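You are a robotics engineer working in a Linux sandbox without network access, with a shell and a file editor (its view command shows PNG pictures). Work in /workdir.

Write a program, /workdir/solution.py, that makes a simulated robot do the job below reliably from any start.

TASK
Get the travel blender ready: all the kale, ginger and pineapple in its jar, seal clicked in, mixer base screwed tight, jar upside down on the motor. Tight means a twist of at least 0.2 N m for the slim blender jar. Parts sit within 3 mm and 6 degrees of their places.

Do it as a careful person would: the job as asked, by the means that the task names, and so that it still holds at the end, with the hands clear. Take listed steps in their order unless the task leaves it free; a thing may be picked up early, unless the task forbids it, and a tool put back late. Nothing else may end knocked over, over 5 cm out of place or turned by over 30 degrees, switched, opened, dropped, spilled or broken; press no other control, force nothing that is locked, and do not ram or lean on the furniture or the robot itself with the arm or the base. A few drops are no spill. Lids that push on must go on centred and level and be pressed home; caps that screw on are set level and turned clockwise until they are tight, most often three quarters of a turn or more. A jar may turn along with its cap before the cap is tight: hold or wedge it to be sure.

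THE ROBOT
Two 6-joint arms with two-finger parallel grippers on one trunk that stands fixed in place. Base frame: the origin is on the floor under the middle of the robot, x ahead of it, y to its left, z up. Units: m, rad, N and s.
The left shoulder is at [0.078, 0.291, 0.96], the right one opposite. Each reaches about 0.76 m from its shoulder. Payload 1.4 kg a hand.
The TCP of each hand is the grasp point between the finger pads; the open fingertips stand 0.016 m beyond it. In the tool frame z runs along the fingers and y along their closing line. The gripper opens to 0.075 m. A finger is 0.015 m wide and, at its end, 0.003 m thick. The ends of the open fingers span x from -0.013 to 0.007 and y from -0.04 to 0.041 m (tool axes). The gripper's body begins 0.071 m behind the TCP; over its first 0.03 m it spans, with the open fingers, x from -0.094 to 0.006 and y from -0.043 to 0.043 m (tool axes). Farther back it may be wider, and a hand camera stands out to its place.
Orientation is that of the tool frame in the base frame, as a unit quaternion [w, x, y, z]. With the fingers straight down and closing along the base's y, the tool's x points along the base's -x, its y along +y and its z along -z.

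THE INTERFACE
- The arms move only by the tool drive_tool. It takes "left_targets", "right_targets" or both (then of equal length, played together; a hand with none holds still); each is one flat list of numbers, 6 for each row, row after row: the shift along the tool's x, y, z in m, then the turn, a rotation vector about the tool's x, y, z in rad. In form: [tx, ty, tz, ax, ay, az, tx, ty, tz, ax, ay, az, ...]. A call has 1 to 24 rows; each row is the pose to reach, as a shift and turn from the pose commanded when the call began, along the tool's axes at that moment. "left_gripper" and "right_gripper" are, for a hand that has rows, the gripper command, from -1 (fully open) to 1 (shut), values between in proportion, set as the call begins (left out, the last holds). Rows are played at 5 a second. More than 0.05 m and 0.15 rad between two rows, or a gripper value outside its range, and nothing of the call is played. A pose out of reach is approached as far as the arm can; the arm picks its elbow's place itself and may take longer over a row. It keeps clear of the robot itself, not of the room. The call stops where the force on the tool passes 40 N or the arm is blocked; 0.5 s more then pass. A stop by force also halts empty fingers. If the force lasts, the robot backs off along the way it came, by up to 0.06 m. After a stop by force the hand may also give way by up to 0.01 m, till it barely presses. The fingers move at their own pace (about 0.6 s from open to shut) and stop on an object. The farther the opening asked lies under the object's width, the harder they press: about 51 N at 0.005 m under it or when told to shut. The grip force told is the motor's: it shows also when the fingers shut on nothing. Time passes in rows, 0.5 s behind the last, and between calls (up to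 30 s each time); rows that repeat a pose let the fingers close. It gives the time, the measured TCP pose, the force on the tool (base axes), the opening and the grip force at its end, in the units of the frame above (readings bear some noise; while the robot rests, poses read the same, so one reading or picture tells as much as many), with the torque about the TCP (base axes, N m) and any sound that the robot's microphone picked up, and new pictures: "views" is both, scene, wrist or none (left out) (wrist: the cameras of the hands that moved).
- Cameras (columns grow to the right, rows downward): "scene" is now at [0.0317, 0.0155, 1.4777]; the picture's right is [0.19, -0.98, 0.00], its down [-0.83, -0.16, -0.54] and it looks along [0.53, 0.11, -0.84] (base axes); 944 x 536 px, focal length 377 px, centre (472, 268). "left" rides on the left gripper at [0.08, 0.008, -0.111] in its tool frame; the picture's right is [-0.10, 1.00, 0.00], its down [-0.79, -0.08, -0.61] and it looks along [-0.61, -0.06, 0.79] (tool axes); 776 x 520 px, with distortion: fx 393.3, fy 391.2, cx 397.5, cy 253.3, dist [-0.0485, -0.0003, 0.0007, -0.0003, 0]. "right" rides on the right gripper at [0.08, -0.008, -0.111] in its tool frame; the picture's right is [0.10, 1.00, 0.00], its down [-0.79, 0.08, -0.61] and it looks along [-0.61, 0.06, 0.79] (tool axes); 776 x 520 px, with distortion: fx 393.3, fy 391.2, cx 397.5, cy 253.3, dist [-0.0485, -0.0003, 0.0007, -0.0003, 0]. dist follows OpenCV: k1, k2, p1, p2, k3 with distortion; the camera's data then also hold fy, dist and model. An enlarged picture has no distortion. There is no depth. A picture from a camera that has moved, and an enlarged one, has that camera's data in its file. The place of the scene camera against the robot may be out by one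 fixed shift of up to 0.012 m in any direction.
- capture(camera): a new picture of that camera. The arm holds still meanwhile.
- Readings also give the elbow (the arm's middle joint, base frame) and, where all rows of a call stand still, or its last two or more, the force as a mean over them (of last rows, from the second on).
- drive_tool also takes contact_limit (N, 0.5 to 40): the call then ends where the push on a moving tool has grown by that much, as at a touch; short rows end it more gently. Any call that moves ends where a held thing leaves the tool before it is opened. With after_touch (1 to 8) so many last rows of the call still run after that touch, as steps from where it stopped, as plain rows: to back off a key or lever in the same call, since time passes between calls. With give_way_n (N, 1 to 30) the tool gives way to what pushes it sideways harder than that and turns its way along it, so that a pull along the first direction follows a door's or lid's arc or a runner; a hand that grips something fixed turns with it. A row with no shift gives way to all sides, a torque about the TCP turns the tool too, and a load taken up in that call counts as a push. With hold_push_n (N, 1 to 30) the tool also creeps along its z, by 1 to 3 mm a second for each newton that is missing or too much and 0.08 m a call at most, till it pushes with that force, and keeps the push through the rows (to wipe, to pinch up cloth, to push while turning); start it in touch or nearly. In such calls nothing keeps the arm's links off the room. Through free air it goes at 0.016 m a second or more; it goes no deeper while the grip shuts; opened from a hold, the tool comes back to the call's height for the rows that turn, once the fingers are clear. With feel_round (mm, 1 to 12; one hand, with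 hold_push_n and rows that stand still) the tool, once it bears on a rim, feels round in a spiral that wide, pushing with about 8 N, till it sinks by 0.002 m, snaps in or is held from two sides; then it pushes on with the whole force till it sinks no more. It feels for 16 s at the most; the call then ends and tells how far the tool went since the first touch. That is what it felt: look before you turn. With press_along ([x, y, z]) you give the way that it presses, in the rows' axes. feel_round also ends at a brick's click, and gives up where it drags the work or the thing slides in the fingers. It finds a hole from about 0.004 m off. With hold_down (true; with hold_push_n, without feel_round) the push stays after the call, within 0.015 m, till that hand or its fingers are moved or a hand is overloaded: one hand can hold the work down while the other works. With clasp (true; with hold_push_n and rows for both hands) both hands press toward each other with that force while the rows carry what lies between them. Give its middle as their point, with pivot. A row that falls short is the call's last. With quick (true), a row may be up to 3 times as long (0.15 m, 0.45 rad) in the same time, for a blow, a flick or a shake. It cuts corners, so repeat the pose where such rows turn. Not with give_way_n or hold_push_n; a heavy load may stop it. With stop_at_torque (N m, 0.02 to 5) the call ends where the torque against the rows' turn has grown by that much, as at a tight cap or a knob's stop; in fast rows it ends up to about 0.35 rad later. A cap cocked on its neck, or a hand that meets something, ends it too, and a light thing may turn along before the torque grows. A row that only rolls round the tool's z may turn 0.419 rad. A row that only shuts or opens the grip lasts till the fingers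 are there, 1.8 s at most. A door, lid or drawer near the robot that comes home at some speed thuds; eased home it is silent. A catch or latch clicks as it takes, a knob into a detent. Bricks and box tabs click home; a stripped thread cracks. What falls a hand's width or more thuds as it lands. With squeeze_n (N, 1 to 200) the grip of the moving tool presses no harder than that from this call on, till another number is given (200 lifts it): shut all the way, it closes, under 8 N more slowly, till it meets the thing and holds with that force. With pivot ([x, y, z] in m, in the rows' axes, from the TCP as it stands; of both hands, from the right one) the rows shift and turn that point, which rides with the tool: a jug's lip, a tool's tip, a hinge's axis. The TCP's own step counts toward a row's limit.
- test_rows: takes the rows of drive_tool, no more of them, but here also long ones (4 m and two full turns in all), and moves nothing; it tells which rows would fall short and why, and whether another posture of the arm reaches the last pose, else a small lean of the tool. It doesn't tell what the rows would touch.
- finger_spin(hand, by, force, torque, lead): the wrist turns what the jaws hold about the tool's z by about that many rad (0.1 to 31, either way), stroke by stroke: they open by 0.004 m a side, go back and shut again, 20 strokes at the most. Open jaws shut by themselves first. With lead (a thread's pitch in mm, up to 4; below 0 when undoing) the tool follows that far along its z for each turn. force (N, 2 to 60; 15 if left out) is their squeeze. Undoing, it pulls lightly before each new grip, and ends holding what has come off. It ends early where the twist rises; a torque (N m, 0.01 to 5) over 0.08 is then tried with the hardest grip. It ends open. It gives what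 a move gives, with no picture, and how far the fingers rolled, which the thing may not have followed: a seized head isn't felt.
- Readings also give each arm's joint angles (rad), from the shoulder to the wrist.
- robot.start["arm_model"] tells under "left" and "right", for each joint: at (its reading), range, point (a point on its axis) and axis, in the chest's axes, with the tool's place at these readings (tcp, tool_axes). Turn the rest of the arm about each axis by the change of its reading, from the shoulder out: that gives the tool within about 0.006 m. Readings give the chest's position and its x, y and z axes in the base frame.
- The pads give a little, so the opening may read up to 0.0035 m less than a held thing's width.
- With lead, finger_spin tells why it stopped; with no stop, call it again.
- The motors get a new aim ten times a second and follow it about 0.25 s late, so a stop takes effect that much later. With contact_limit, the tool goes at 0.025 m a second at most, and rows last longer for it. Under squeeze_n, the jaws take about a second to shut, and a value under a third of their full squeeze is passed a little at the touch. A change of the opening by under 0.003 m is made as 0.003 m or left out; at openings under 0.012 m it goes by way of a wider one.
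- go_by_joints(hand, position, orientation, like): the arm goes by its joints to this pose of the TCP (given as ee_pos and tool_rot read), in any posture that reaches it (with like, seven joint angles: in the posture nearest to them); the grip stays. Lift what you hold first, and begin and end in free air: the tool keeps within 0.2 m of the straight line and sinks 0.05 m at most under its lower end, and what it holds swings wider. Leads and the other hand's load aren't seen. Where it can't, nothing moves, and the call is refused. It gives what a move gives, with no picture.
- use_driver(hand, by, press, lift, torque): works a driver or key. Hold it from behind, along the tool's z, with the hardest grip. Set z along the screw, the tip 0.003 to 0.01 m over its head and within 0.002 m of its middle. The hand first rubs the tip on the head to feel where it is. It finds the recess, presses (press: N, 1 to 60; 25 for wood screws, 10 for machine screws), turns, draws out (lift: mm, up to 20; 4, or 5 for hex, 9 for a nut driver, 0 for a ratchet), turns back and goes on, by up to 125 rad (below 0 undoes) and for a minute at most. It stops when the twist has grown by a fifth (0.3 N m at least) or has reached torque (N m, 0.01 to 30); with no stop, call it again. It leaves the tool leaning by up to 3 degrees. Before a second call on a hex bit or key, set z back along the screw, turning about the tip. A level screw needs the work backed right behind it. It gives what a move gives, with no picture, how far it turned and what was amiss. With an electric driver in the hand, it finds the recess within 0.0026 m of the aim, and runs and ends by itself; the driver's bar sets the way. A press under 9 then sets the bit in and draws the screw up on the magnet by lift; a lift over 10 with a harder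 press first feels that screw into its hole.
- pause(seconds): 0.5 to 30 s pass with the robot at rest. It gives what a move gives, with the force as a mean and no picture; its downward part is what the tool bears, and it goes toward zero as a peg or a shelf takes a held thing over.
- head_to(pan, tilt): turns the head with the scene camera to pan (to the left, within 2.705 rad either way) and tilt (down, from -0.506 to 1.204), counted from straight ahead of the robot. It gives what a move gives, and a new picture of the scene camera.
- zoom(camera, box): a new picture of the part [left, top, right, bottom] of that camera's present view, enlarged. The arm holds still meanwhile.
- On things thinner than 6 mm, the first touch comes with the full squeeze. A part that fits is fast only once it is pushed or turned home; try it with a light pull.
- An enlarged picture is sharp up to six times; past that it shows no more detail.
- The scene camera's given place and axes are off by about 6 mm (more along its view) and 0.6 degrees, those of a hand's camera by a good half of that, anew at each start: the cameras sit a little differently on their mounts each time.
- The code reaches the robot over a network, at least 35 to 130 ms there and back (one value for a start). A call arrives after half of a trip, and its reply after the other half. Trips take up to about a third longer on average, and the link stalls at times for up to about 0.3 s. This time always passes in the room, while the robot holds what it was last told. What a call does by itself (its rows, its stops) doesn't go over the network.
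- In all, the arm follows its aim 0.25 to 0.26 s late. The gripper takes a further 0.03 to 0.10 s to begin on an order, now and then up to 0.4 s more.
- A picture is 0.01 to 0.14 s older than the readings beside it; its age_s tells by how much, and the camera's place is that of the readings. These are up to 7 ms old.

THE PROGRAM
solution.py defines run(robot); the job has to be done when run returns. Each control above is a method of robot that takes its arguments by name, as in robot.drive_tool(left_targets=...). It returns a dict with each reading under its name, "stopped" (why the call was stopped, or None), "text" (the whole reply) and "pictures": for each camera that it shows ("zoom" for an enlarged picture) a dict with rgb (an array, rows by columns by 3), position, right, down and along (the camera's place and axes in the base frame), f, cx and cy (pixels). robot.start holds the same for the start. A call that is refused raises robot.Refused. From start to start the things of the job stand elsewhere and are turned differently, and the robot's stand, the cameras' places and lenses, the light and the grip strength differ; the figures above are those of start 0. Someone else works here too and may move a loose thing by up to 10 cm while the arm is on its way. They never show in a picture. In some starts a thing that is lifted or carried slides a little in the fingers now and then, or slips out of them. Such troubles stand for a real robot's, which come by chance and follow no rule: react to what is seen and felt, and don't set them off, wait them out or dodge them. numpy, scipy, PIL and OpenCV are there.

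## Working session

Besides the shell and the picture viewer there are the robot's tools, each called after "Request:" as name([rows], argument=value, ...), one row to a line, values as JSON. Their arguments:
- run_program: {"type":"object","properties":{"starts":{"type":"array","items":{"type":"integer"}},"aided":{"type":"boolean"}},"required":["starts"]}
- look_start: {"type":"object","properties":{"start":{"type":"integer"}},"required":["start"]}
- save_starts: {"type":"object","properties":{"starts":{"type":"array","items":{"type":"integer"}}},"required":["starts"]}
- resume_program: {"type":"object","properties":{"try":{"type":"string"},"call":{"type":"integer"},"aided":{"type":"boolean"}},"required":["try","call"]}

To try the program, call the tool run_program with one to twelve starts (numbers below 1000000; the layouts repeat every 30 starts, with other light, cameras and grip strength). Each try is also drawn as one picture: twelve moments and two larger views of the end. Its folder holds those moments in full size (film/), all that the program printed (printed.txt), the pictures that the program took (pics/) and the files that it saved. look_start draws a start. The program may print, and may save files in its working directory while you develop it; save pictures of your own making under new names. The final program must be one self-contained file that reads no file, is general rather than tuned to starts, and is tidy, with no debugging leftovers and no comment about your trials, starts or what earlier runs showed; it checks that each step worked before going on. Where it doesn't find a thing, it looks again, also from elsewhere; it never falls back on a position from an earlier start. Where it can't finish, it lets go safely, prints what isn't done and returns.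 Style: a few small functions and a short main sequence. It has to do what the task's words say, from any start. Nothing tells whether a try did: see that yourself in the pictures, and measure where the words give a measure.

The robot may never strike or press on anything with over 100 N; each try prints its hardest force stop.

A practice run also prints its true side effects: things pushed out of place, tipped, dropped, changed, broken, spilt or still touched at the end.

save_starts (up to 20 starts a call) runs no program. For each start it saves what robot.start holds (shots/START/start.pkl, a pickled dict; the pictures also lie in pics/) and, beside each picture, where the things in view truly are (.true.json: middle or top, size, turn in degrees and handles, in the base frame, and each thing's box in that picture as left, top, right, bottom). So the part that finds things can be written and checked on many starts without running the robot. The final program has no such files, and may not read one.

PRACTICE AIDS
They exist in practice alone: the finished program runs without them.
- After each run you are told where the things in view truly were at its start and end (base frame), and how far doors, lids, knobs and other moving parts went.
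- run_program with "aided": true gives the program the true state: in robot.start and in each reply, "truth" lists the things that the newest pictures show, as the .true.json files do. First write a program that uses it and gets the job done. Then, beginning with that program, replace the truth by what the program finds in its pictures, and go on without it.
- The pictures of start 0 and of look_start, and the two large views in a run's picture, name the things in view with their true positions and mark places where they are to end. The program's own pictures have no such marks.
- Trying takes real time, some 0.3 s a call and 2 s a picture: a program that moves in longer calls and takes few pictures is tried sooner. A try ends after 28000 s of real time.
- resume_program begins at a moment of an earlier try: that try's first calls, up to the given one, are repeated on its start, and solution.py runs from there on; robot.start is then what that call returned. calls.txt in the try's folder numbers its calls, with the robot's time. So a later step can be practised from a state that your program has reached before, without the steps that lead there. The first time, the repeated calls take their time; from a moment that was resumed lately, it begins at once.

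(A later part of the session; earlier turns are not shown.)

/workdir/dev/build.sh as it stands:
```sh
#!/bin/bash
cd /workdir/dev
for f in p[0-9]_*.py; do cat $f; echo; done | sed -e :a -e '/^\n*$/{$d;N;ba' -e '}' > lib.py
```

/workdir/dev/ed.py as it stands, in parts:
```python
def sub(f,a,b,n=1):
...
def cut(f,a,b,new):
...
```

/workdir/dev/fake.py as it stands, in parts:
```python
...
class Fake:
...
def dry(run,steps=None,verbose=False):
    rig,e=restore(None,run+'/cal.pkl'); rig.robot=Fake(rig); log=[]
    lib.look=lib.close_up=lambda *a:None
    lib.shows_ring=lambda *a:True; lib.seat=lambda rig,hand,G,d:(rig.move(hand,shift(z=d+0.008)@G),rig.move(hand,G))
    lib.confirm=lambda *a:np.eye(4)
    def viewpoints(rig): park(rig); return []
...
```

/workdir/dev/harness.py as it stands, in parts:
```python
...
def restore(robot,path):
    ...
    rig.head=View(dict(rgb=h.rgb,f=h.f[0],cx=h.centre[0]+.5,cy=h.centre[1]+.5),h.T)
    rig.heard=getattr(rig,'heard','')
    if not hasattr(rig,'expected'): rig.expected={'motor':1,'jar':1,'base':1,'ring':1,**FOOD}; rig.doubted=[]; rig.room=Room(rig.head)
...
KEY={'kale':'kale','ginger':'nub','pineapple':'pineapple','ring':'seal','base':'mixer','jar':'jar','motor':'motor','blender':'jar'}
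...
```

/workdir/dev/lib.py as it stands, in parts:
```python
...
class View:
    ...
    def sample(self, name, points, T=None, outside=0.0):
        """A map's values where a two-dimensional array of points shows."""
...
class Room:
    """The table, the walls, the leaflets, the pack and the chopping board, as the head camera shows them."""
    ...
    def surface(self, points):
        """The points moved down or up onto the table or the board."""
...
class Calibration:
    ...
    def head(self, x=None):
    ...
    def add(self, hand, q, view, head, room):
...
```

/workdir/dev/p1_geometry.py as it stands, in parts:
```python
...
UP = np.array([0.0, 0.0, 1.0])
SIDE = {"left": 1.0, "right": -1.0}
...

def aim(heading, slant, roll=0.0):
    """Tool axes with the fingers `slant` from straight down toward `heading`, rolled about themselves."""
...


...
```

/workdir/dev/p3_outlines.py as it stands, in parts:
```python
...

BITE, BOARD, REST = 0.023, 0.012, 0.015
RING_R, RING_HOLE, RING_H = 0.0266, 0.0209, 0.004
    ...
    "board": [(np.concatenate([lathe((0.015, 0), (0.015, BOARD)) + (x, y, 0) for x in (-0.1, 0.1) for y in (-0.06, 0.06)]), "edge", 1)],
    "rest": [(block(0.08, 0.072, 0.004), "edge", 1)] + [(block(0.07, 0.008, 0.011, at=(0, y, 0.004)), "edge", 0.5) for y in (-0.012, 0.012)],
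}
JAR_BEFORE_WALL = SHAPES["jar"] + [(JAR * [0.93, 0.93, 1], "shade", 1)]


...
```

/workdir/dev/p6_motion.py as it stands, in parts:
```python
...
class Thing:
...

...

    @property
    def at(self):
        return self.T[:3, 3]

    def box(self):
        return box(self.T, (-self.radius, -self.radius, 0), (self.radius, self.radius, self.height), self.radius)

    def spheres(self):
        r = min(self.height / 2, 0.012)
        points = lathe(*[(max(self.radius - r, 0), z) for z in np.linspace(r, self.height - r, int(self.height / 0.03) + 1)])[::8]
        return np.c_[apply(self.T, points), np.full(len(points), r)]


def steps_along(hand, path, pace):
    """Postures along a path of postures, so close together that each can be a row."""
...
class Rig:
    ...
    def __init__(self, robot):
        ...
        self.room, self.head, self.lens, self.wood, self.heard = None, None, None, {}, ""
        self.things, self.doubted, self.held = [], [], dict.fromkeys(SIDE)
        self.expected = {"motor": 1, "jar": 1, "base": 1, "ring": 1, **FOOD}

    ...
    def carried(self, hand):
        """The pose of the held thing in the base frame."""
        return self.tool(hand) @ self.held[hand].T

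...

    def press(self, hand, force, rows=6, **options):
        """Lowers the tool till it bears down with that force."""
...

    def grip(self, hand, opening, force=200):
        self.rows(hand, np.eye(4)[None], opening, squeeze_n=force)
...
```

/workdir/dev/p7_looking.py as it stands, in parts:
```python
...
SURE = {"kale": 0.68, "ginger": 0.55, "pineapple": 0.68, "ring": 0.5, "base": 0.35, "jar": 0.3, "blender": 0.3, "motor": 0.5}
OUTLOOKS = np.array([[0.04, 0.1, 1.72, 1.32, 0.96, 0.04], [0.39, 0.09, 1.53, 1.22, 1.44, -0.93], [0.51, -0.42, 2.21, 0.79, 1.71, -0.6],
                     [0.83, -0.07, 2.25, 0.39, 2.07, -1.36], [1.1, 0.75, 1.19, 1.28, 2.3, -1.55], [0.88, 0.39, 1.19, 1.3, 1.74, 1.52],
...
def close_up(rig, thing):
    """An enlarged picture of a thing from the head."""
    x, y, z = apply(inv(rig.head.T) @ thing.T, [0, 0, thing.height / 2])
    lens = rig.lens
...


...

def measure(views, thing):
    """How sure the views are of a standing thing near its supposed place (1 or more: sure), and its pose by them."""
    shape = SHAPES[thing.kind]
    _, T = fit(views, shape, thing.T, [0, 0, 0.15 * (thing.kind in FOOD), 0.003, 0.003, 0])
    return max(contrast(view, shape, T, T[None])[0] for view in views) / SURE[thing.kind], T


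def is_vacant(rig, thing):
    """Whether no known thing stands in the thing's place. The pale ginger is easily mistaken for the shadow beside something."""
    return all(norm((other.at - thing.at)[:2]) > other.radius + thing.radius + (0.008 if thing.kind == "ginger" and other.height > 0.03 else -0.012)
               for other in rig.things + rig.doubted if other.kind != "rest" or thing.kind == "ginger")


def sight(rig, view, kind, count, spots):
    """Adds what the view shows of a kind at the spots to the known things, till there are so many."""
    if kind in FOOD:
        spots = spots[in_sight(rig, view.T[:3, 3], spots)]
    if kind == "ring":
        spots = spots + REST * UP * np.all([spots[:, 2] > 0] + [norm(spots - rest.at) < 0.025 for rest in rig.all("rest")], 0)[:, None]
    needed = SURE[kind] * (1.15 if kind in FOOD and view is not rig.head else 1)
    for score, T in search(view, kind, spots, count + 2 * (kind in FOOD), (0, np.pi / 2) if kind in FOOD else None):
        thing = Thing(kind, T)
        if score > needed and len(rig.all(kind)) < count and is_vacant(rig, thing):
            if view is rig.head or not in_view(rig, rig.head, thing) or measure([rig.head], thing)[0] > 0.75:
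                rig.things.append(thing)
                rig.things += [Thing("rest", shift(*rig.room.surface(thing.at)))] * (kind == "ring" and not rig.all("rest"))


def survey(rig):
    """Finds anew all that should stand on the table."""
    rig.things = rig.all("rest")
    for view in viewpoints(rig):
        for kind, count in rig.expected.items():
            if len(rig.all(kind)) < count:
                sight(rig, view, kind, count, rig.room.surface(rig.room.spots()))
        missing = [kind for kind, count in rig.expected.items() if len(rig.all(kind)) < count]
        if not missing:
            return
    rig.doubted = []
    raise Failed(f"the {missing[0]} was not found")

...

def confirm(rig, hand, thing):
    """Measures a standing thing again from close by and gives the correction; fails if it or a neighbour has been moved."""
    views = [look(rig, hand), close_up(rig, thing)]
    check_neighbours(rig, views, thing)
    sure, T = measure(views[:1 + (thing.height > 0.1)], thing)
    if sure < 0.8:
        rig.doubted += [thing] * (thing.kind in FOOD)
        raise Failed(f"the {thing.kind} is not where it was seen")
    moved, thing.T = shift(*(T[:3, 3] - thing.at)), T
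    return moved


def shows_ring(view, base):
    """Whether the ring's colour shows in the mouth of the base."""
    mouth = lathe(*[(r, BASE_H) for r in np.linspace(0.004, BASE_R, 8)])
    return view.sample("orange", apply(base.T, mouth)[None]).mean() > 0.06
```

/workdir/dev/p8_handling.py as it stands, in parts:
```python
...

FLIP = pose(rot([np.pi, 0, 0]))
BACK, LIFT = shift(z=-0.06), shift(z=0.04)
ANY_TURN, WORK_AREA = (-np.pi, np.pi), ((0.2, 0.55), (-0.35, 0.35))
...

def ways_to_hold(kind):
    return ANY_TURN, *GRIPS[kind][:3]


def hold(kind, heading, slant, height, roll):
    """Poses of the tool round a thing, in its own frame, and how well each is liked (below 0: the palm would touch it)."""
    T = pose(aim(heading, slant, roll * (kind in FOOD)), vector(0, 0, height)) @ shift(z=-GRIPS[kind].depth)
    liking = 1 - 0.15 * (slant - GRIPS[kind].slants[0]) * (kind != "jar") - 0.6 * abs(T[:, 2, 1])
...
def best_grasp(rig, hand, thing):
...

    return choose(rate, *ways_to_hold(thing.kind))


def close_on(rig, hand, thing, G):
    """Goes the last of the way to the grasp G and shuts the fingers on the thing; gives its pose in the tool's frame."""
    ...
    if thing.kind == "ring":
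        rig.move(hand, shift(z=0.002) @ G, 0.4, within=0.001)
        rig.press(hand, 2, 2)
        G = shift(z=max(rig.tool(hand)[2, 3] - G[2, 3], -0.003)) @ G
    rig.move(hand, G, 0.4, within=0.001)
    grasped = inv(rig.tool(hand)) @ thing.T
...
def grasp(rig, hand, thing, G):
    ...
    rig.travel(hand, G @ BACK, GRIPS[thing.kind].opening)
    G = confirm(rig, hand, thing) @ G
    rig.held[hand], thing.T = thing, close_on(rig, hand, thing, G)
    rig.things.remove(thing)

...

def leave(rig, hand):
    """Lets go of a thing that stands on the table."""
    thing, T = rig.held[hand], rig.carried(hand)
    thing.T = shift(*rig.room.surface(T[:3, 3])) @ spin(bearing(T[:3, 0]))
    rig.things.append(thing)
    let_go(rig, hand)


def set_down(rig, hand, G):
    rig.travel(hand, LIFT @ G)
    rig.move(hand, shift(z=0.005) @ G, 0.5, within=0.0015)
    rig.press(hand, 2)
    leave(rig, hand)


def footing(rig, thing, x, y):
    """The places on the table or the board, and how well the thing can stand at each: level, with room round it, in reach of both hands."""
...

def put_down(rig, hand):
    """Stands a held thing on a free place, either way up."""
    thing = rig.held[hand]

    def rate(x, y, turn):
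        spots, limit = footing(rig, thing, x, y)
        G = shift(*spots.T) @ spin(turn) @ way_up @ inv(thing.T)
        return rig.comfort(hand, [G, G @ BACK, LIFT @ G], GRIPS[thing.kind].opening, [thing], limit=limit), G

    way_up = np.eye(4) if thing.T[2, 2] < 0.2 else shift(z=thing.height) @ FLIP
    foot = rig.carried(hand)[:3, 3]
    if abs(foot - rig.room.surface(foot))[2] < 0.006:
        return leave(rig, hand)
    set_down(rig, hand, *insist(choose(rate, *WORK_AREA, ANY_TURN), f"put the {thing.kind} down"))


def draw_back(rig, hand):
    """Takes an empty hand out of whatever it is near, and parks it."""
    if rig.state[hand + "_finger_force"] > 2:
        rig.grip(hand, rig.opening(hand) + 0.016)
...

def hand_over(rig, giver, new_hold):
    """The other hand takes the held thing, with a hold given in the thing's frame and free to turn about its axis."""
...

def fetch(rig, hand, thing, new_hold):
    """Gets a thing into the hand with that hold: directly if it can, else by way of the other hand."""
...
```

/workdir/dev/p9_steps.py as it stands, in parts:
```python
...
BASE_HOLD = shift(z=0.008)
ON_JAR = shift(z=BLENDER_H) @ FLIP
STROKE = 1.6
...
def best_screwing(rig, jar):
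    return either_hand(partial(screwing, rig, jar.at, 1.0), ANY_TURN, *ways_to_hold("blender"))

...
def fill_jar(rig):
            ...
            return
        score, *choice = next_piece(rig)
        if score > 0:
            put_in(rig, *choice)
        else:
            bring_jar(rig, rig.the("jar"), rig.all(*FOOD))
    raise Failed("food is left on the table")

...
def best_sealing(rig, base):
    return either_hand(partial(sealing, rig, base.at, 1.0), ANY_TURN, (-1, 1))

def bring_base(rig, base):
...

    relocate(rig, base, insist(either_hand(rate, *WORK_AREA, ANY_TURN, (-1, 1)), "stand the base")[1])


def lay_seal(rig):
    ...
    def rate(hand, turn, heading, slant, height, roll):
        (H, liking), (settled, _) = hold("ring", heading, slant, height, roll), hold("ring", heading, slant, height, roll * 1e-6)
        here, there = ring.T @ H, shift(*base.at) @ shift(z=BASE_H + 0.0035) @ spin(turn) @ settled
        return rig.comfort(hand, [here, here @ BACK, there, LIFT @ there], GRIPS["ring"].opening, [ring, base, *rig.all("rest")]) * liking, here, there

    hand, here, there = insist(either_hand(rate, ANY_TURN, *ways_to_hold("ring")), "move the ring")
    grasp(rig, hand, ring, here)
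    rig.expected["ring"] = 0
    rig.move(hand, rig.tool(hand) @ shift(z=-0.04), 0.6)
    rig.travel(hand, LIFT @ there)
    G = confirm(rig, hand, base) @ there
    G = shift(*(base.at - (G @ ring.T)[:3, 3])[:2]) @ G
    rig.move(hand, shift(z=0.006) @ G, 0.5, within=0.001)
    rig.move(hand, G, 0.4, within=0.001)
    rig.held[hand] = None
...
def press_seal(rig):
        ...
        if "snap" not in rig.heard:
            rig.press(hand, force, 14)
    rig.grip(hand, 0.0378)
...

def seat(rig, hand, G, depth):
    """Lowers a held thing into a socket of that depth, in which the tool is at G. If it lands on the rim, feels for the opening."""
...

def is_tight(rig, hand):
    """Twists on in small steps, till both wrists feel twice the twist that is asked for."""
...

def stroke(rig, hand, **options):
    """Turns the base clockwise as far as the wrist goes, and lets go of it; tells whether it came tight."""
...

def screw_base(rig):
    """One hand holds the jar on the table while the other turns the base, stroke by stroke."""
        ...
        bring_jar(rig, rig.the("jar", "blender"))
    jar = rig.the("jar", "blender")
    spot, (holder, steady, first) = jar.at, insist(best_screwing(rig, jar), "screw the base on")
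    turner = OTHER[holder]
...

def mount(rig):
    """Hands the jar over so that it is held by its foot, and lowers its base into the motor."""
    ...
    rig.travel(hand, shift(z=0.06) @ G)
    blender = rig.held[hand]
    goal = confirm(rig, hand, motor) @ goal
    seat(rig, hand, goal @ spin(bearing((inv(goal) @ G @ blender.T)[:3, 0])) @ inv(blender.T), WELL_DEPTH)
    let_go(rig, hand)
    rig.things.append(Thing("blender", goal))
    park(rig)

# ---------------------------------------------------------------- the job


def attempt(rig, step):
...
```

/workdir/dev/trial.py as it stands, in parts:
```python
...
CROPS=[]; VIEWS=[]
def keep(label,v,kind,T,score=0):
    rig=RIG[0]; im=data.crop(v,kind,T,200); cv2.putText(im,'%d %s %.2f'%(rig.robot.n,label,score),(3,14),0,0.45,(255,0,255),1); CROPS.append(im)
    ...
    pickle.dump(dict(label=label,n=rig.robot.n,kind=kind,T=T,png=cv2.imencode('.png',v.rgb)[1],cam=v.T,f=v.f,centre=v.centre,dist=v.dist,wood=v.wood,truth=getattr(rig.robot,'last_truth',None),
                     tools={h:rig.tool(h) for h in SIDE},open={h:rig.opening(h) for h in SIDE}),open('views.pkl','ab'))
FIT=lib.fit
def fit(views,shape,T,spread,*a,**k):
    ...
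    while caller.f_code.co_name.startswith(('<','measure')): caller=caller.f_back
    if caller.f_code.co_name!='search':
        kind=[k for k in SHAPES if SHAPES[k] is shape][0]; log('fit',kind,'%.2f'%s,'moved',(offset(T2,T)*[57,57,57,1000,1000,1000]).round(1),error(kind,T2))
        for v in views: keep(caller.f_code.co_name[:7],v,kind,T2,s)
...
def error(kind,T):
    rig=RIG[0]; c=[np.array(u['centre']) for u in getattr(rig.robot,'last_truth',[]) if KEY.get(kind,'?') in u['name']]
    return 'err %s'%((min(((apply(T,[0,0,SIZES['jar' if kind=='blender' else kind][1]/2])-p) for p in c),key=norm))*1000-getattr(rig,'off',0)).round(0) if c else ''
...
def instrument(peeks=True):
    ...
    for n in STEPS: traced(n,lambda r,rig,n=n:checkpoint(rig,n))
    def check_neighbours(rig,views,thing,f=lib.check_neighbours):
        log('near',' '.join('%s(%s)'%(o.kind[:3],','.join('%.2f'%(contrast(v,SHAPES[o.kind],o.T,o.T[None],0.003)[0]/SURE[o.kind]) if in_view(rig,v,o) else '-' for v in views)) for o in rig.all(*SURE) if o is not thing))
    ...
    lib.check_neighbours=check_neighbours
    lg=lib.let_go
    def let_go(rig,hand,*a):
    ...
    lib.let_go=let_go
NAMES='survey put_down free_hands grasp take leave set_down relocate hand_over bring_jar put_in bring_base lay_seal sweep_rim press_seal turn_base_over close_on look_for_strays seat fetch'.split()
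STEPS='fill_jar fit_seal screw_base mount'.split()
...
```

View /workdir/pics/a.png

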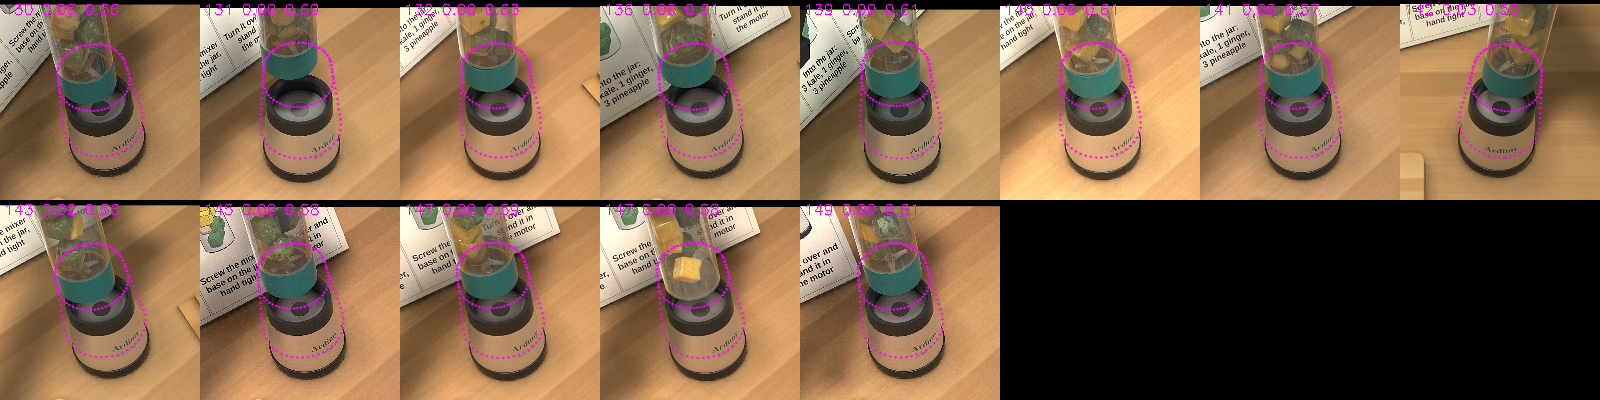

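```bash
cd /workdir/dev; cat > /tmp/e2.py <<'E'
from ed import *
# ---- p1
sub('p1_geometry.py','''def aim(heading''','''def upside_down(height):
    return pose(rot([np.pi, 0, 0]), [0, 0, height])


def aim(heading''')
# ---- p6
sub('p6_motion.py','''    def box(self):
        return box(self.T''','''    @property
    def middle(self):
        return apply(self.T, self.height / 2 * UP)

    @property
    def upright(self):
        return self.T[2, 2] > 0.9

    @property
    def lies(self):
        return abs(self.T[2, 2]) < 0.9

    def box(self):
        return box(self.T''')
sub('p6_motion.py','self.things, self.doubted, self.held = [], [], dict.fromkeys(SIDE)','self.things, self.doubted, self.upset, self.held = [], [], set(), dict.fromkeys(SIDE)')
sub('p6_motion.py','''        """The pose of the held thing in the base frame."""
        return self.tool(hand) @ self.held[hand].T''','''        """The held thing as it lies in the base frame."""
        return Thing(self.held[hand].kind, self.tool(hand) @ self.held[hand].T)''')
cut('p6_motion.py','    def press(','    def grip(','''    def press(self, hand, force):
        """Lowers the tool till it bears down with that force and sinks no more."""
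        for _ in range(5):
            before = self.tool(hand)
            self.rows(hand, np.tile(np.eye(4), (12, 1, 1)), hold_push_n=force, press_along=(-before[2, :3]).tolist())
            if before[2, 3] - self.tool(hand)[2, 3] < 0.005:
                break

''')
# ---- p7
cut('p7_looking.py','SURE = ','OUTLOOKS','''# The scores at which a thing counts as found anywhere, and as seen again at its place.
SURE = {"kale": 0.68, "ginger": 0.55, "pineapple": 0.68, "ring": 0.45, "base": 0.35, "jar": 0.23, "blender": 0.3, "motor": 0.5}
LIKELY = {"kale": 0.54, "ginger": 0.44, "pineapple": 0.54, "ring": 0.36, "base": 0.28, "jar": 0.11, "blender": 0.17, "motor": 0.2}
''')
sub('p7_looking.py','x, y, z = apply(inv(rig.head.T) @ thing.T, [0, 0, thing.height / 2])','x, y, z = apply(inv(rig.head.T), thing.middle)')
cut('p7_looking.py','def measure(','def check_neighbours','''def measure(views, thing):
    """Whether the views show a resting thing near its supposed place, and its pose by them."""
    shape = JAR_BEFORE_WALL if thing.kind == "jar" else SHAPES[thing.kind]
    score, T = fit(views, shape, thing.T, [0, 0, 0.15 * (thing.kind in FOOD or thing.lies), 0.003, 0.003, 0])
    return score > LIKELY[thing.kind], T


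def shows_ring(view, base):
    """Whether the ring's colour shows in the mouth of the base."""
    mouth = lathe(*[(r, BASE_H) for r in np.linspace(0.004, BASE_R, 8)])
    return view.sample("orange", apply(base.T, mouth)[None]).mean() > 0.05


def is_vacant(rig, thing):
    """Whether no known thing stands in the thing's place. The pale ginger is easily mistaken for the shadow beside something."""
    return all(norm((other.middle - thing.middle)[:2]) - other.radius - thing.radius > (0.008 if thing.kind == "ginger" and other.height > 0.03 else -0.012)
               for other in rig.things + rig.doubted if other.kind != "rest" or thing.kind == "ginger")


def postures(rig, kind):
    """The ways in which a thing may rest, as ranges of turns and a pose. What was lost or is missed may have fallen over."""
    radius, height = SIZES[kind]
    yield (0, np.pi / 2) if kind in FOOD else None, np.eye(4)
    if kind in rig.upset & {"blender"}:
        yield None, upside_down(height)
    if kind in rig.upset & {"blender", "jar", "base"}:
        for yaw in np.arange(16) * np.pi / 8:
            yield (yaw, yaw + np.pi / 8), pose(rot([0, np.pi / 2, 0]), [-height / 2, 0, radius])


def candidates(rig, view, kind, count, spots):
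    """Things of a kind that the view seems to show at the spots, the likeliest first."""
    found = []
    for way in postures(rig, kind):
        for score, T in search(view, kind, spots, count, *way):
            thing = Thing(kind, T)
            doubt = 1.15 if thing.lies or kind in FOOD and view is not rig.head else 1
            found.append((score / doubt / (1.5 if kind == "jar" and not in_view(rig, view, thing) else 1), thing))
    return [thing for score, thing in sorted(found, key=lambda f: -f[0]) if score > SURE[kind]]


def sight(rig, view, kind, count, spots):
    """Adds what the view shows of a kind at the spots to the known things, till there are so many."""
    if kind in FOOD:
        spots = spots[in_sight(rig, view.T[:3, 3], spots)]
    if kind == "ring":
        spots = spots + REST * UP * np.all([spots[:, 2] > 0] + [norm(spots - rest.at) < 0.025 for rest in rig.all("rest")], 0)[:, None]
    for thing in candidates(rig, view, kind, count + 2 * (kind in FOOD), spots):
        if len(rig.all(kind)) < count and is_vacant(rig, thing):
            if view is rig.head or not in_view(rig, rig.head, thing) or measure([rig.head], thing)[0]:
                if kind == "base" and "snap" in rig.heard and not shows_ring(view, thing):
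                    thing.T = thing.T @ upside_down(BASE_H)
                rig.things.append(thing)
                rig.things += [Thing("rest", shift(*rig.room.surface(thing.at)))] * (kind == "ring" and not rig.all("rest"))


def survey(rig):
    """Finds anew all that should be on the table."""
    rig.things = rig.all("rest")
    for view in viewpoints(rig):
        for kind, count in rig.expected.items():
            if len(rig.all(kind)) < count:
                sight(rig, view, kind, count, rig.room.surface(rig.room.spots()))
        missing = [kind for kind, count in rig.expected.items() if len(rig.all(kind)) < count]
        if not missing:
            return
    rig.doubted = []
    rig.upset.update(missing)
    raise Failed(f"the {missing[0]} was not found")


''')
cut('p7_looking.py','def confirm(',None,'''def confirm(rig, hand, thing):
    """Measures a resting thing again from close by and gives the correction; fails if it or a neighbour has been moved."""
    views, before = [look(rig, hand), close_up(rig, thing)], thing.middle
    check_neighbours(rig, views, thing)
    seen, T = measure(views[:1 + (thing.height > 0.1)], thing)
    if not seen:
        rig.doubted += [thing] * (thing.kind in FOOD)
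        raise Failed(f"the {thing.kind} is not where it was seen")
    thing.T = T
    return shift(*(thing.middle - before))


def check_hold(rig, hand, *helpers):
    """Looks how a held thing lies in the fingers, in which it may have slid or swung; gives how far it has."""
    views = [look(rig, eye) for eye in (hand, *helpers)] + [close_up(rig, rig.carried(hand))]
    thing, tool = rig.carried(hand), rig.tool(hand)
    shape, play = SHAPES[thing.kind], 0.1 if thing.kind == "ring" else 0.02
    poses = [thing.T] + [fit(views, shape, thing.T, [play, 0.08 * k, play, 0.003 * k, 0.002, 0.003 * k], tool)[1] for k in (1, 3, 7)]
    scores = np.array([max(contrast(view, shape[:1], T, T[None], 0.001)[0] for view in views) for T in poses])
    print("hold", thing.kind, scores.round(2))
    T = poses[np.argmax(scores.clip(0.3) - [0, 0.04, 0.1, 0.15])]
    rig.held[hand].T = inv(tool) @ T
    return norm(apply(T - thing.T, [0 * UP, thing.height * UP])).max()
''')
# ---- p8
sub('p8_handling.py','FLIP = pose(rot([np.pi, 0, 0]))\n','')
cut('p8_handling.py','def ways_to_hold','def hold(','''def ways_to_hold(thing):
    grip = GRIPS[thing.kind]
    return (ANY_TURN, grip.slants, grip.heights, grip.rolls) if thing.upright else (ANY_TURN, (0, np.pi), grip.heights, (-1, 1))


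''')
sub('p8_handling.py','''    T = pose(aim(heading, slant, roll * (kind in FOOD)), vector(0, 0, height))''','''    T = pose(aim(heading, slant, roll if kind in FOOD else np.pi * (roll > 0.5)), vector(0, 0, height))''')
sub('p8_handling.py','ways_to_hold(thing.kind)','ways_to_hold(thing)',0)
sub('p8_handling.py','''        rig.move(hand, shift(z=0.002) @ G, 0.4, within=0.001)
        rig.press(hand, 2, 2)
        G = shift(z=max(rig.tool(hand)[2, 3] - G[2, 3], -0.003)) @ G
''','''        G = touch_down(rig, hand, G)
''')
sub('p8_handling.py','''def close_on(''','''def touch_down(rig, hand, G):
    """Sets a grasp of the ring to the right height by feeling for the table, the rest's rails or the plate under these."""
    rig.move(hand, shift(z=0.003) @ G, 0.4, within=0.001)
    rig.press(hand, 4)
    sank = G[2, 3] - rig.tool(hand)[2, 3]
    print("sank", (rig.tool(hand)[:3, 3] - G[:3, 3]) * 1000)
    return shift(z=0.001 - sank + RAIL * (sank > 0.007)) @ G


def close_on(''')
sub('p3_outlines.py','BITE, BOARD, REST = 0.023, 0.012, 0.015','BITE, BOARD, REST, RAIL = 0.023, 0.012, 0.015, 0.011')
cut('p3_outlines.py','    "rest": [(block','}\nJAR_BEFORE','')
sub('p8_handling.py','''    G = confirm(rig, hand, thing) @ G
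    rig.held[hand], thing.T''','''    G = confirm(rig, hand, thing) @ G
    rig.upset.add(thing.kind)
    rig.held[hand], thing.T''')
cut('p8_handling.py','def leave(','def footing','''def leave(rig, hand):
    """Lets go of a thing that stands on the table."""
    rig.things.append(rig.carried(hand))
    if rig.carried(hand).upright:
        rig.upset.discard(rig.held[hand].kind)
    let_go(rig, hand)


def set_down(rig, hand, G):
    rig.travel(hand, LIFT @ G)
    rig.press(hand, 4)
    print("set down", (rig.tool(hand)[:3, 3] - G[:3, 3]) * 1000)
    leave(rig, hand)


''')
cut('p8_handling.py','def put_down','def draw_back','''def put_down(rig, hand):
    """Stands a held thing on a free place, upright if that can be done."""
    def rate(way_up, x, y, turn):
        spots, limit = footing(rig, thing, x, y)
        G = shift(*spots.T) @ spin(turn) @ way_up @ inv(thing.T)
        return rig.comfort(hand, [G, G @ BACK, LIFT @ G], GRIPS[thing.kind].opening, [thing], limit=limit), G

    thing, foot = rig.held[hand], rig.carried(hand).at
    if rig.carried(hand).upright and abs(foot - rig.room.surface(foot))[2] < 0.006:
        return leave(rig, hand)
    if thing.kind in ("base", "blender"):
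        check_hold(rig, hand)
    choice = choose(partial(rate, np.eye(4)), *WORK_AREA, ANY_TURN)
    if choice[0] <= 0 and thing.kind != "jar":
        choice = choose(partial(rate, upside_down(thing.height)), *WORK_AREA, ANY_TURN)
    set_down(rig, hand, *insist(choice, f"put the {thing.kind} down"))


''')
cut('p8_handling.py','def hand_over','def fetch','''def offer(rig, giver, new_hold):
    """Holds a thing out, low over the table, for the other hand. Gives that hand's hold, turned about the thing's axis to suit."""
    taker, thing = OTHER[giver], rig.held[giver]

    def rate(x, y, z, heading, slant, roll, turn):
        takes = pose(aim(-SIDE[taker] * heading, slant, roll), vector(x, y, z))
        gives = takes @ inv(thing.T @ spin(turn) @ new_hold)
        comfort = rig.comfort(giver, [gives, gives @ BACK], FULL_OPENING, limit=rig.ease(taker, [takes, takes @ BACK]))
        comfort = rig.comfort(taker, [takes, takes @ BACK], FULL_OPENING, [thing], rig.calibration.joints(giver, gives)[0], comfort)
        parallel = abs(np.sum(takes[:, :3, 1] * gives[:, :3, 1], 1))
        return comfort * (1.84 - z - 0.3 * (parallel if thing.kind == "base" else 1 - parallel)), gives, spin(turn) @ new_hold

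    choice = choose(rate, (0.3, 0.48), (-0.12, 0.12), (0.84, 1.05), (0.3, 2.0), (0.2, 1.8), (-1.7, 1.7), ANY_TURN)
    gives, turned_hold = insist(choice, f"hand the {thing.kind} over")
    rig.travel(giver, gives)
    return turned_hold


def hand_over(rig, giver, new_hold):
    """The other hand takes the held thing, with a hold given in the thing's frame."""
    taker = OTHER[giver]
    for _ in range(3):
        new_hold = offer(rig, giver, new_hold)
        if check_hold(rig, giver) < 0.012:
            break
    rig.travel(taker, rig.carried(giver).T @ new_hold @ BACK, FULL_OPENING)
    check_hold(rig, giver, taker)
    offered = rig.carried(giver)
    rig.move(taker, offered.T @ new_hold @ BACK, 0.6)
    rig.held[taker] = Thing(offered.kind, close_on(rig, taker, offered, offered.T @ new_hold))
    let_go(rig, giver)
    park(rig, giver)


''')
sub('p8_handling.py','''        put_down(rig, hand)
    take(rig, OTHER''','''        put_down(rig, hand)
        thing = rig.the(thing.kind)
    take(rig, OTHER''')
# ---- p9
sub('p9_steps.py','ON_JAR = shift(z=BLENDER_H) @ FLIP','ON_JAR = upside_down(BLENDER_H)\nSTEADYING = ANY_TURN, *GRIPS["blender"][:3]')
sub('p9_steps.py','*ways_to_hold("blender")','*STEADYING',0)
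sub('p9_steps.py','*ways_to_hold("ring")','*ways_to_hold(ring)')
sub('p9_steps.py','''    return either_hand(partial(screwing, rig, jar.at, 1.0)''','''    return either_hand(partial(screwing, rig, jar.at, float(jar.upright))''')
sub('p9_steps.py','''    return either_hand(partial(sealing, rig, base.at, 1.0)''','''    return either_hand(partial(sealing, rig, base.at, float(base.upright))''')
sub('p9_steps.py','''        score, *choice = next_piece(rig)
        if score > 0:
            put_in(rig, *choice)
        else:
            bring_jar(rig, rig.the("jar"), rig.all(*FOOD))
''','''        score, G, hand, piece = next_piece(rig)
        if score > 0:
            put_in(rig, G, hand, piece)
        elif norm(piece.at - rig.the("jar").at) < 0.15:
            bring_jar(rig, rig.the("jar"), rig.all(*FOOD))
        else:
            rig.doubted.append(piece)
            raise Failed(f"the {piece.kind} is out of reach")
''')
sub('p9_steps.py','''"stand the base")[1])
''','''"stand the base")[1])
    survey(rig)
''')
sub('p9_steps.py','''    rig.expected["ring"] = 0
''','''    rig.expected["ring"] = 0
    there = shift(z=rig.tool(hand)[2, 3] - here[2, 3]) @ there
''')
sub('p9_steps.py','shift(z=BASE_H + 0.0035)','shift(z=BASE_H + 0.0025)')
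sub('p9_steps.py','''    G = confirm(rig, hand, base) @ there
    G = shift(*(base.at - (G @ ring.T)[:3, 3])[:2]) @ G
''','''    confirm(rig, hand, base)
    check_hold(rig, hand)
    G = shift(*(base.at - (there @ ring.T)[:3, 3])[:2]) @ there
''')
sub('p9_steps.py','rig.press(hand, force, 14)','rig.press(hand, force)')
cut('p9_steps.py','def seat(','def is_tight','''def seat(rig, hand, goal, depth):
    """Lowers a held thing into a socket of that depth, to the goal but for a turn. From the rim it lifts, looks and tries again."""
    thing = rig.held[hand]
    for miss in range(4):
        check_hold(rig, hand)
        G = shift(*RANDOM.normal(0, 0.001 * miss, 2)) @ goal @ spin(bearing((inv(goal) @ rig.carried(hand).T)[:3, 0])) @ inv(thing.T)
        rig.move(hand, shift(z=depth + 0.008) @ G, 0.5, within=0.0008)
        rig.press(hand, 5)
        short = rig.tool(hand)[2, 3] - G[2, 3]
        print("seat", (rig.tool(hand)[:3, 3] - G[:3, 3]) * 1000)
        if short < 0.5 * depth:
            return
        thing.T = inv(rig.tool(hand)) @ shift(z=depth - short) @ rig.carried(hand).T
        rig.move(hand, shift(z=0.015) @ rig.tool(hand), 0.5)
    raise Failed(f"the {thing.kind} did not go home")


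''')
cut('p9_steps.py','def stroke(','def screw_base','''def stroke(rig, hand, axis=np.eye(4), **options):
    """Turns the base clockwise as far as the wrist goes, and lets go of it. It is tight if it resists right from a fresh grip."""
    before = rig.tool(hand)
    q = rig.calibration.joints(hand, before @ axis @ spin(np.linspace(0, STROKE, 21)[1:]) @ inv(axis))[0]
    stopped = rig.rows(hand, inv(chain(hand, rig.q(hand))[-1]) @ chain(hand, q)[-1], stop_at_torque=0.35, **options)["stopped"]
    print("stroke", -offset(rig.tool(hand), before)[2], stopped)
    tight = stopped and abs(offset(rig.tool(hand), before)[2]) < STROKE / 2 and is_tight(rig, hand)
    rig.grip(hand, FULL_OPENING)
    rig.move(hand, shift(z=0.032) @ rig.tool(hand))
    return tight


def set_base_on(rig, hand):
    """Sets the base level on the jar that the other hand holds, and starts its thread. From then on the two are one thing."""
    base, jar = rig.held[hand], rig.held[OTHER[hand]]
    seat(rig, hand, shift(*rig.carried(OTHER[hand]).at) @ ON_JAR, 0.012)
    rig.held = {hand: None, OTHER[hand]: Thing("blender", jar.T)}
    rig.expected = {"motor": 1, "blender": 1}
    rig.upset.add("blender")
    stroke(rig, hand, base.T, hold_push_n=4)


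''')
cut('p9_steps.py','''    jar = rig.the("jar", "blender")
    spot''','def mount','''    for base in rig.all("base"):
        if base.lies:
            bring_base(rig, base)
    jar = rig.the("jar", "blender")
    spot, (holder, steady, first) = jar.at, insist(best_screwing(rig, jar), "screw the base on")
    turner = OTHER[holder]
    if rig.all("base"):
        fetch(rig, turner, rig.the("base"), BASE_HOLD)
    grasp(rig, holder, jar, steady)
    G = shift(*(rig.carried(holder).at - spot)[:2]) @ first
    rig.travel(turner, shift(z=0.045) @ G)
    if rig.held[turner]:
        set_base_on(rig, turner)
    for _ in range(10):
        G = shift(*(rig.carried(holder).at - spot)[:2]) @ first
        rig.move(turner, shift(z=0.03) @ G, within=0.002, opening=FULL_OPENING)
        rig.move(turner, G, 0.6, within=0.0015)
        rig.grip(turner, 0, GRIPS["base"].squeeze)
        if stroke(rig, turner):
            park(rig, turner)
            return leave(rig, holder)
    raise Failed("the base did not come tight")


''')
cut('p9_steps.py','''    blender = rig.held[hand]
    goal = confirm''','# ---------------------------------------------------------------- the job','''    goal = confirm(rig, hand, motor) @ goal
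    seat(rig, hand, goal, WELL_DEPTH)
    let_go(rig, hand)
    rig.things.append(Thing("blender", goal))
    park(rig)
    if not measure([close_up(rig, rig.the("blender"))], rig.the("blender"))[0]:
        raise Failed("the jar does not stand on the motor")

''')
# ---- dev tools
sub('trial.py',"kind=[k for k in SHAPES if SHAPES[k] is shape][0]","kind=([k for k in SHAPES if SHAPES[k] is shape]+['jar'])[0]")
sub('trial.py',"    if caller.f_code.co_name!='search':","    if caller.f_code.co_name=='check_hold': HOLD[:]=[views]; log('   fit %.2f'%s,(offset(inv(a[0])@T2,inv(a[0])@T)*[57,57,57,1000,1000,1000]).round(1))\n    elif caller.f_code.co_name!='search':")
sub('trial.py',"FIT=lib.fit","FIT=lib.fit; HOLD=[]")
sub('trial.py',"    lg=lib.let_go","""    def check_hold(rig,hand,*a,f=lib.check_hold):
        T0=rig.held[hand].T; r=f(rig,hand,*a); t=rig.carried(hand); T0=rig.tool(hand)@T0
        log('  hold moved %.1f'%(r*1000),'before',held_error(t.kind,T0),'after',held_error(t.kind,t.T))
        for v in HOLD[0]: keep('hold',v,t.kind,t.T,extra=dict(T0=T0,hand=hand))
        return r
    lib.check_hold=check_hold
    lg=lib.let_go""")
sub('trial.py',"def keep(label,v,kind,T,score=0):","def held_error(kind,T):\n    return error(kind,T)+(' base '+error('base',T@upside_down(BLENDER_H)) if kind=='blender' else '')\ndef keep(label,v,kind,T,score=0,extra={}):")
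sub('trial.py',"open={h:rig.opening(h) for h in SIDE})","open={h:rig.opening(h) for h in SIDE},**extra)")
sub('trial.py',"getattr(rig.robot,'last_truth',[]) if KEY","(getattr(rig.robot,'last_truth',[]) if kind in FOOD else rig.robot.truth.values()) if KEY")
sub('trial.py',"turn_base_over close_on","offer close_on")
sub('harness.py',"    rig.heard=getattr(rig,'heard','')","    rig.heard=getattr(rig,'heard',''); rig.upset=getattr(rig,'upset',set())")
sub('fake.py',"lib.seat=lambda rig,hand,G,d:(rig.move(hand,shift(z=d+0.008)@G),rig.move(hand,G))","lib.check_hold=lambda *a:0; lib.measure=lambda v,t:(True,t.T); lib.touch_down=lambda rig,h,G:G")
sub('fake.py',"    lib.confirm=","""    def seat(rig,hand,goal,d):
        G=goal @ spin(bearing((inv(goal) @ rig.carried(hand).T)[:3, 0])) @ inv(rig.held[hand].T); rig.move(hand,shift(z=d+0.008)@G); rig.move(hand,G)
    lib.seat=seat
    def set_down(rig,hand,G): rig.travel(hand,LIFT@G); rig.move(hand,G); leave(rig,hand)
    lib.set_down=set_down
    lib.confirm=""")
sub('fake.py',"rig.robot=Fake(rig);","rig.robot=Fake(rig); rig.room=Room(rig.head);")
E
PYTHONPATH=. python3 /tmp/e2.py && ./build.sh && time ./dry.sh 0 4 13 18 22 28 2>&1 | cut -c1-420
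```

```text
0 cpu 13 t 353 food 0.91 | stand jar R0.88 | move jar L1.00 | jar at [0.34 0.21 0.75] | stand base R0.95 | move base R1.00 | move ring R0.83 | press seal in R1.00 | base at [ 0.42 -0.06  0.74] | screw base on R0.95 | take base 1.00 | hand base over 0.79 | reach over motor L0.96 | take blender 1.00 | hand blender over 0.89
4 cpu 17 t 339 food 0.92 | stand jar R0.85 | move jar L1.00 | jar at [0.36 0.15 0.75] | stand base R0.96 | move base R0.97 | move ring R0.88 | press seal in R1.00 | base at [ 0.48 -0.17  0.74] | screw base on R0.87 | take base 1.00 | hand base over 0.76 | reach over motor L0.94 | take blender 1.00 | hand blender over 0.95
13 cpu 12 t 354 food 0.90 | stand jar L0.68 | move jar R1.00 | jar at [ 0.29 -0.29  0.74] | move ring R0.92 | press seal in R1.00 | base at [ 0.33 -0.39  0.74] | screw base on L0.74 | take base 1.00 | put base down 0.99 | take base 1.00 | hand base over 0.80 | reach over motor R0.98 | take blender 0.99 | hand blender over 0.91
18 cpu 17 t 339 food 1.01 | stand jar L0.87 | move jar R1.00 | jar at [ 0.33 -0.21  0.75] | stand base R0.90 | move base R0.94 | move ring R0.97 | press seal in R1.00 | base at [ 0.48 -0.13  0.74] | screw base on L0.91 | take base 0.92 | hand base over 0.91 | reach over motor R1.00 | take blender 1.00 | hand blender over 0.91
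22 cpu 18 t 338 food 0.92 | stand jar R0.71 | move jar L1.00 | jar at [0.38 0.16 0.75] | move ring R0.96 | press seal in R1.00 | base at [ 0.37 -0.23  0.74] | screw base on R0.72 | take base 1.00 | hand base over 0.69 | reach over motor R1.00 | take blender 1.00 | hand blender over 0.90
28 cpu 14 t 339 food 0.92 | stand jar L0.85 | move jar L1.00 | jar at [ 0.41 -0.12  0.74] | move ring R0.99 | press seal in R1.00 | base at [ 0.51 -0.22  0.74] | screw base on L0.84 | take base 1.00 | put base down 0.96 | take base 1.00 | hand base over 0.51 | reach over motor L0.97 | take blender 1.00 | hand blender over 0.92
real	0m55.849s
user	1m43.168s
sys	0m2.398s
```

```bash
cd /workdir/dev; sed -i 's/if short < 0.5 \* depth/if short < 0.6 * depth/' p9_steps.py; ./build.sh; cat > /workdir/solution.py <<'E'
import sys; sys.path.insert(0,'/workdir/dev')
from trial import *
def run(robot): trial(robot)
E
```

```text
(no output)
```

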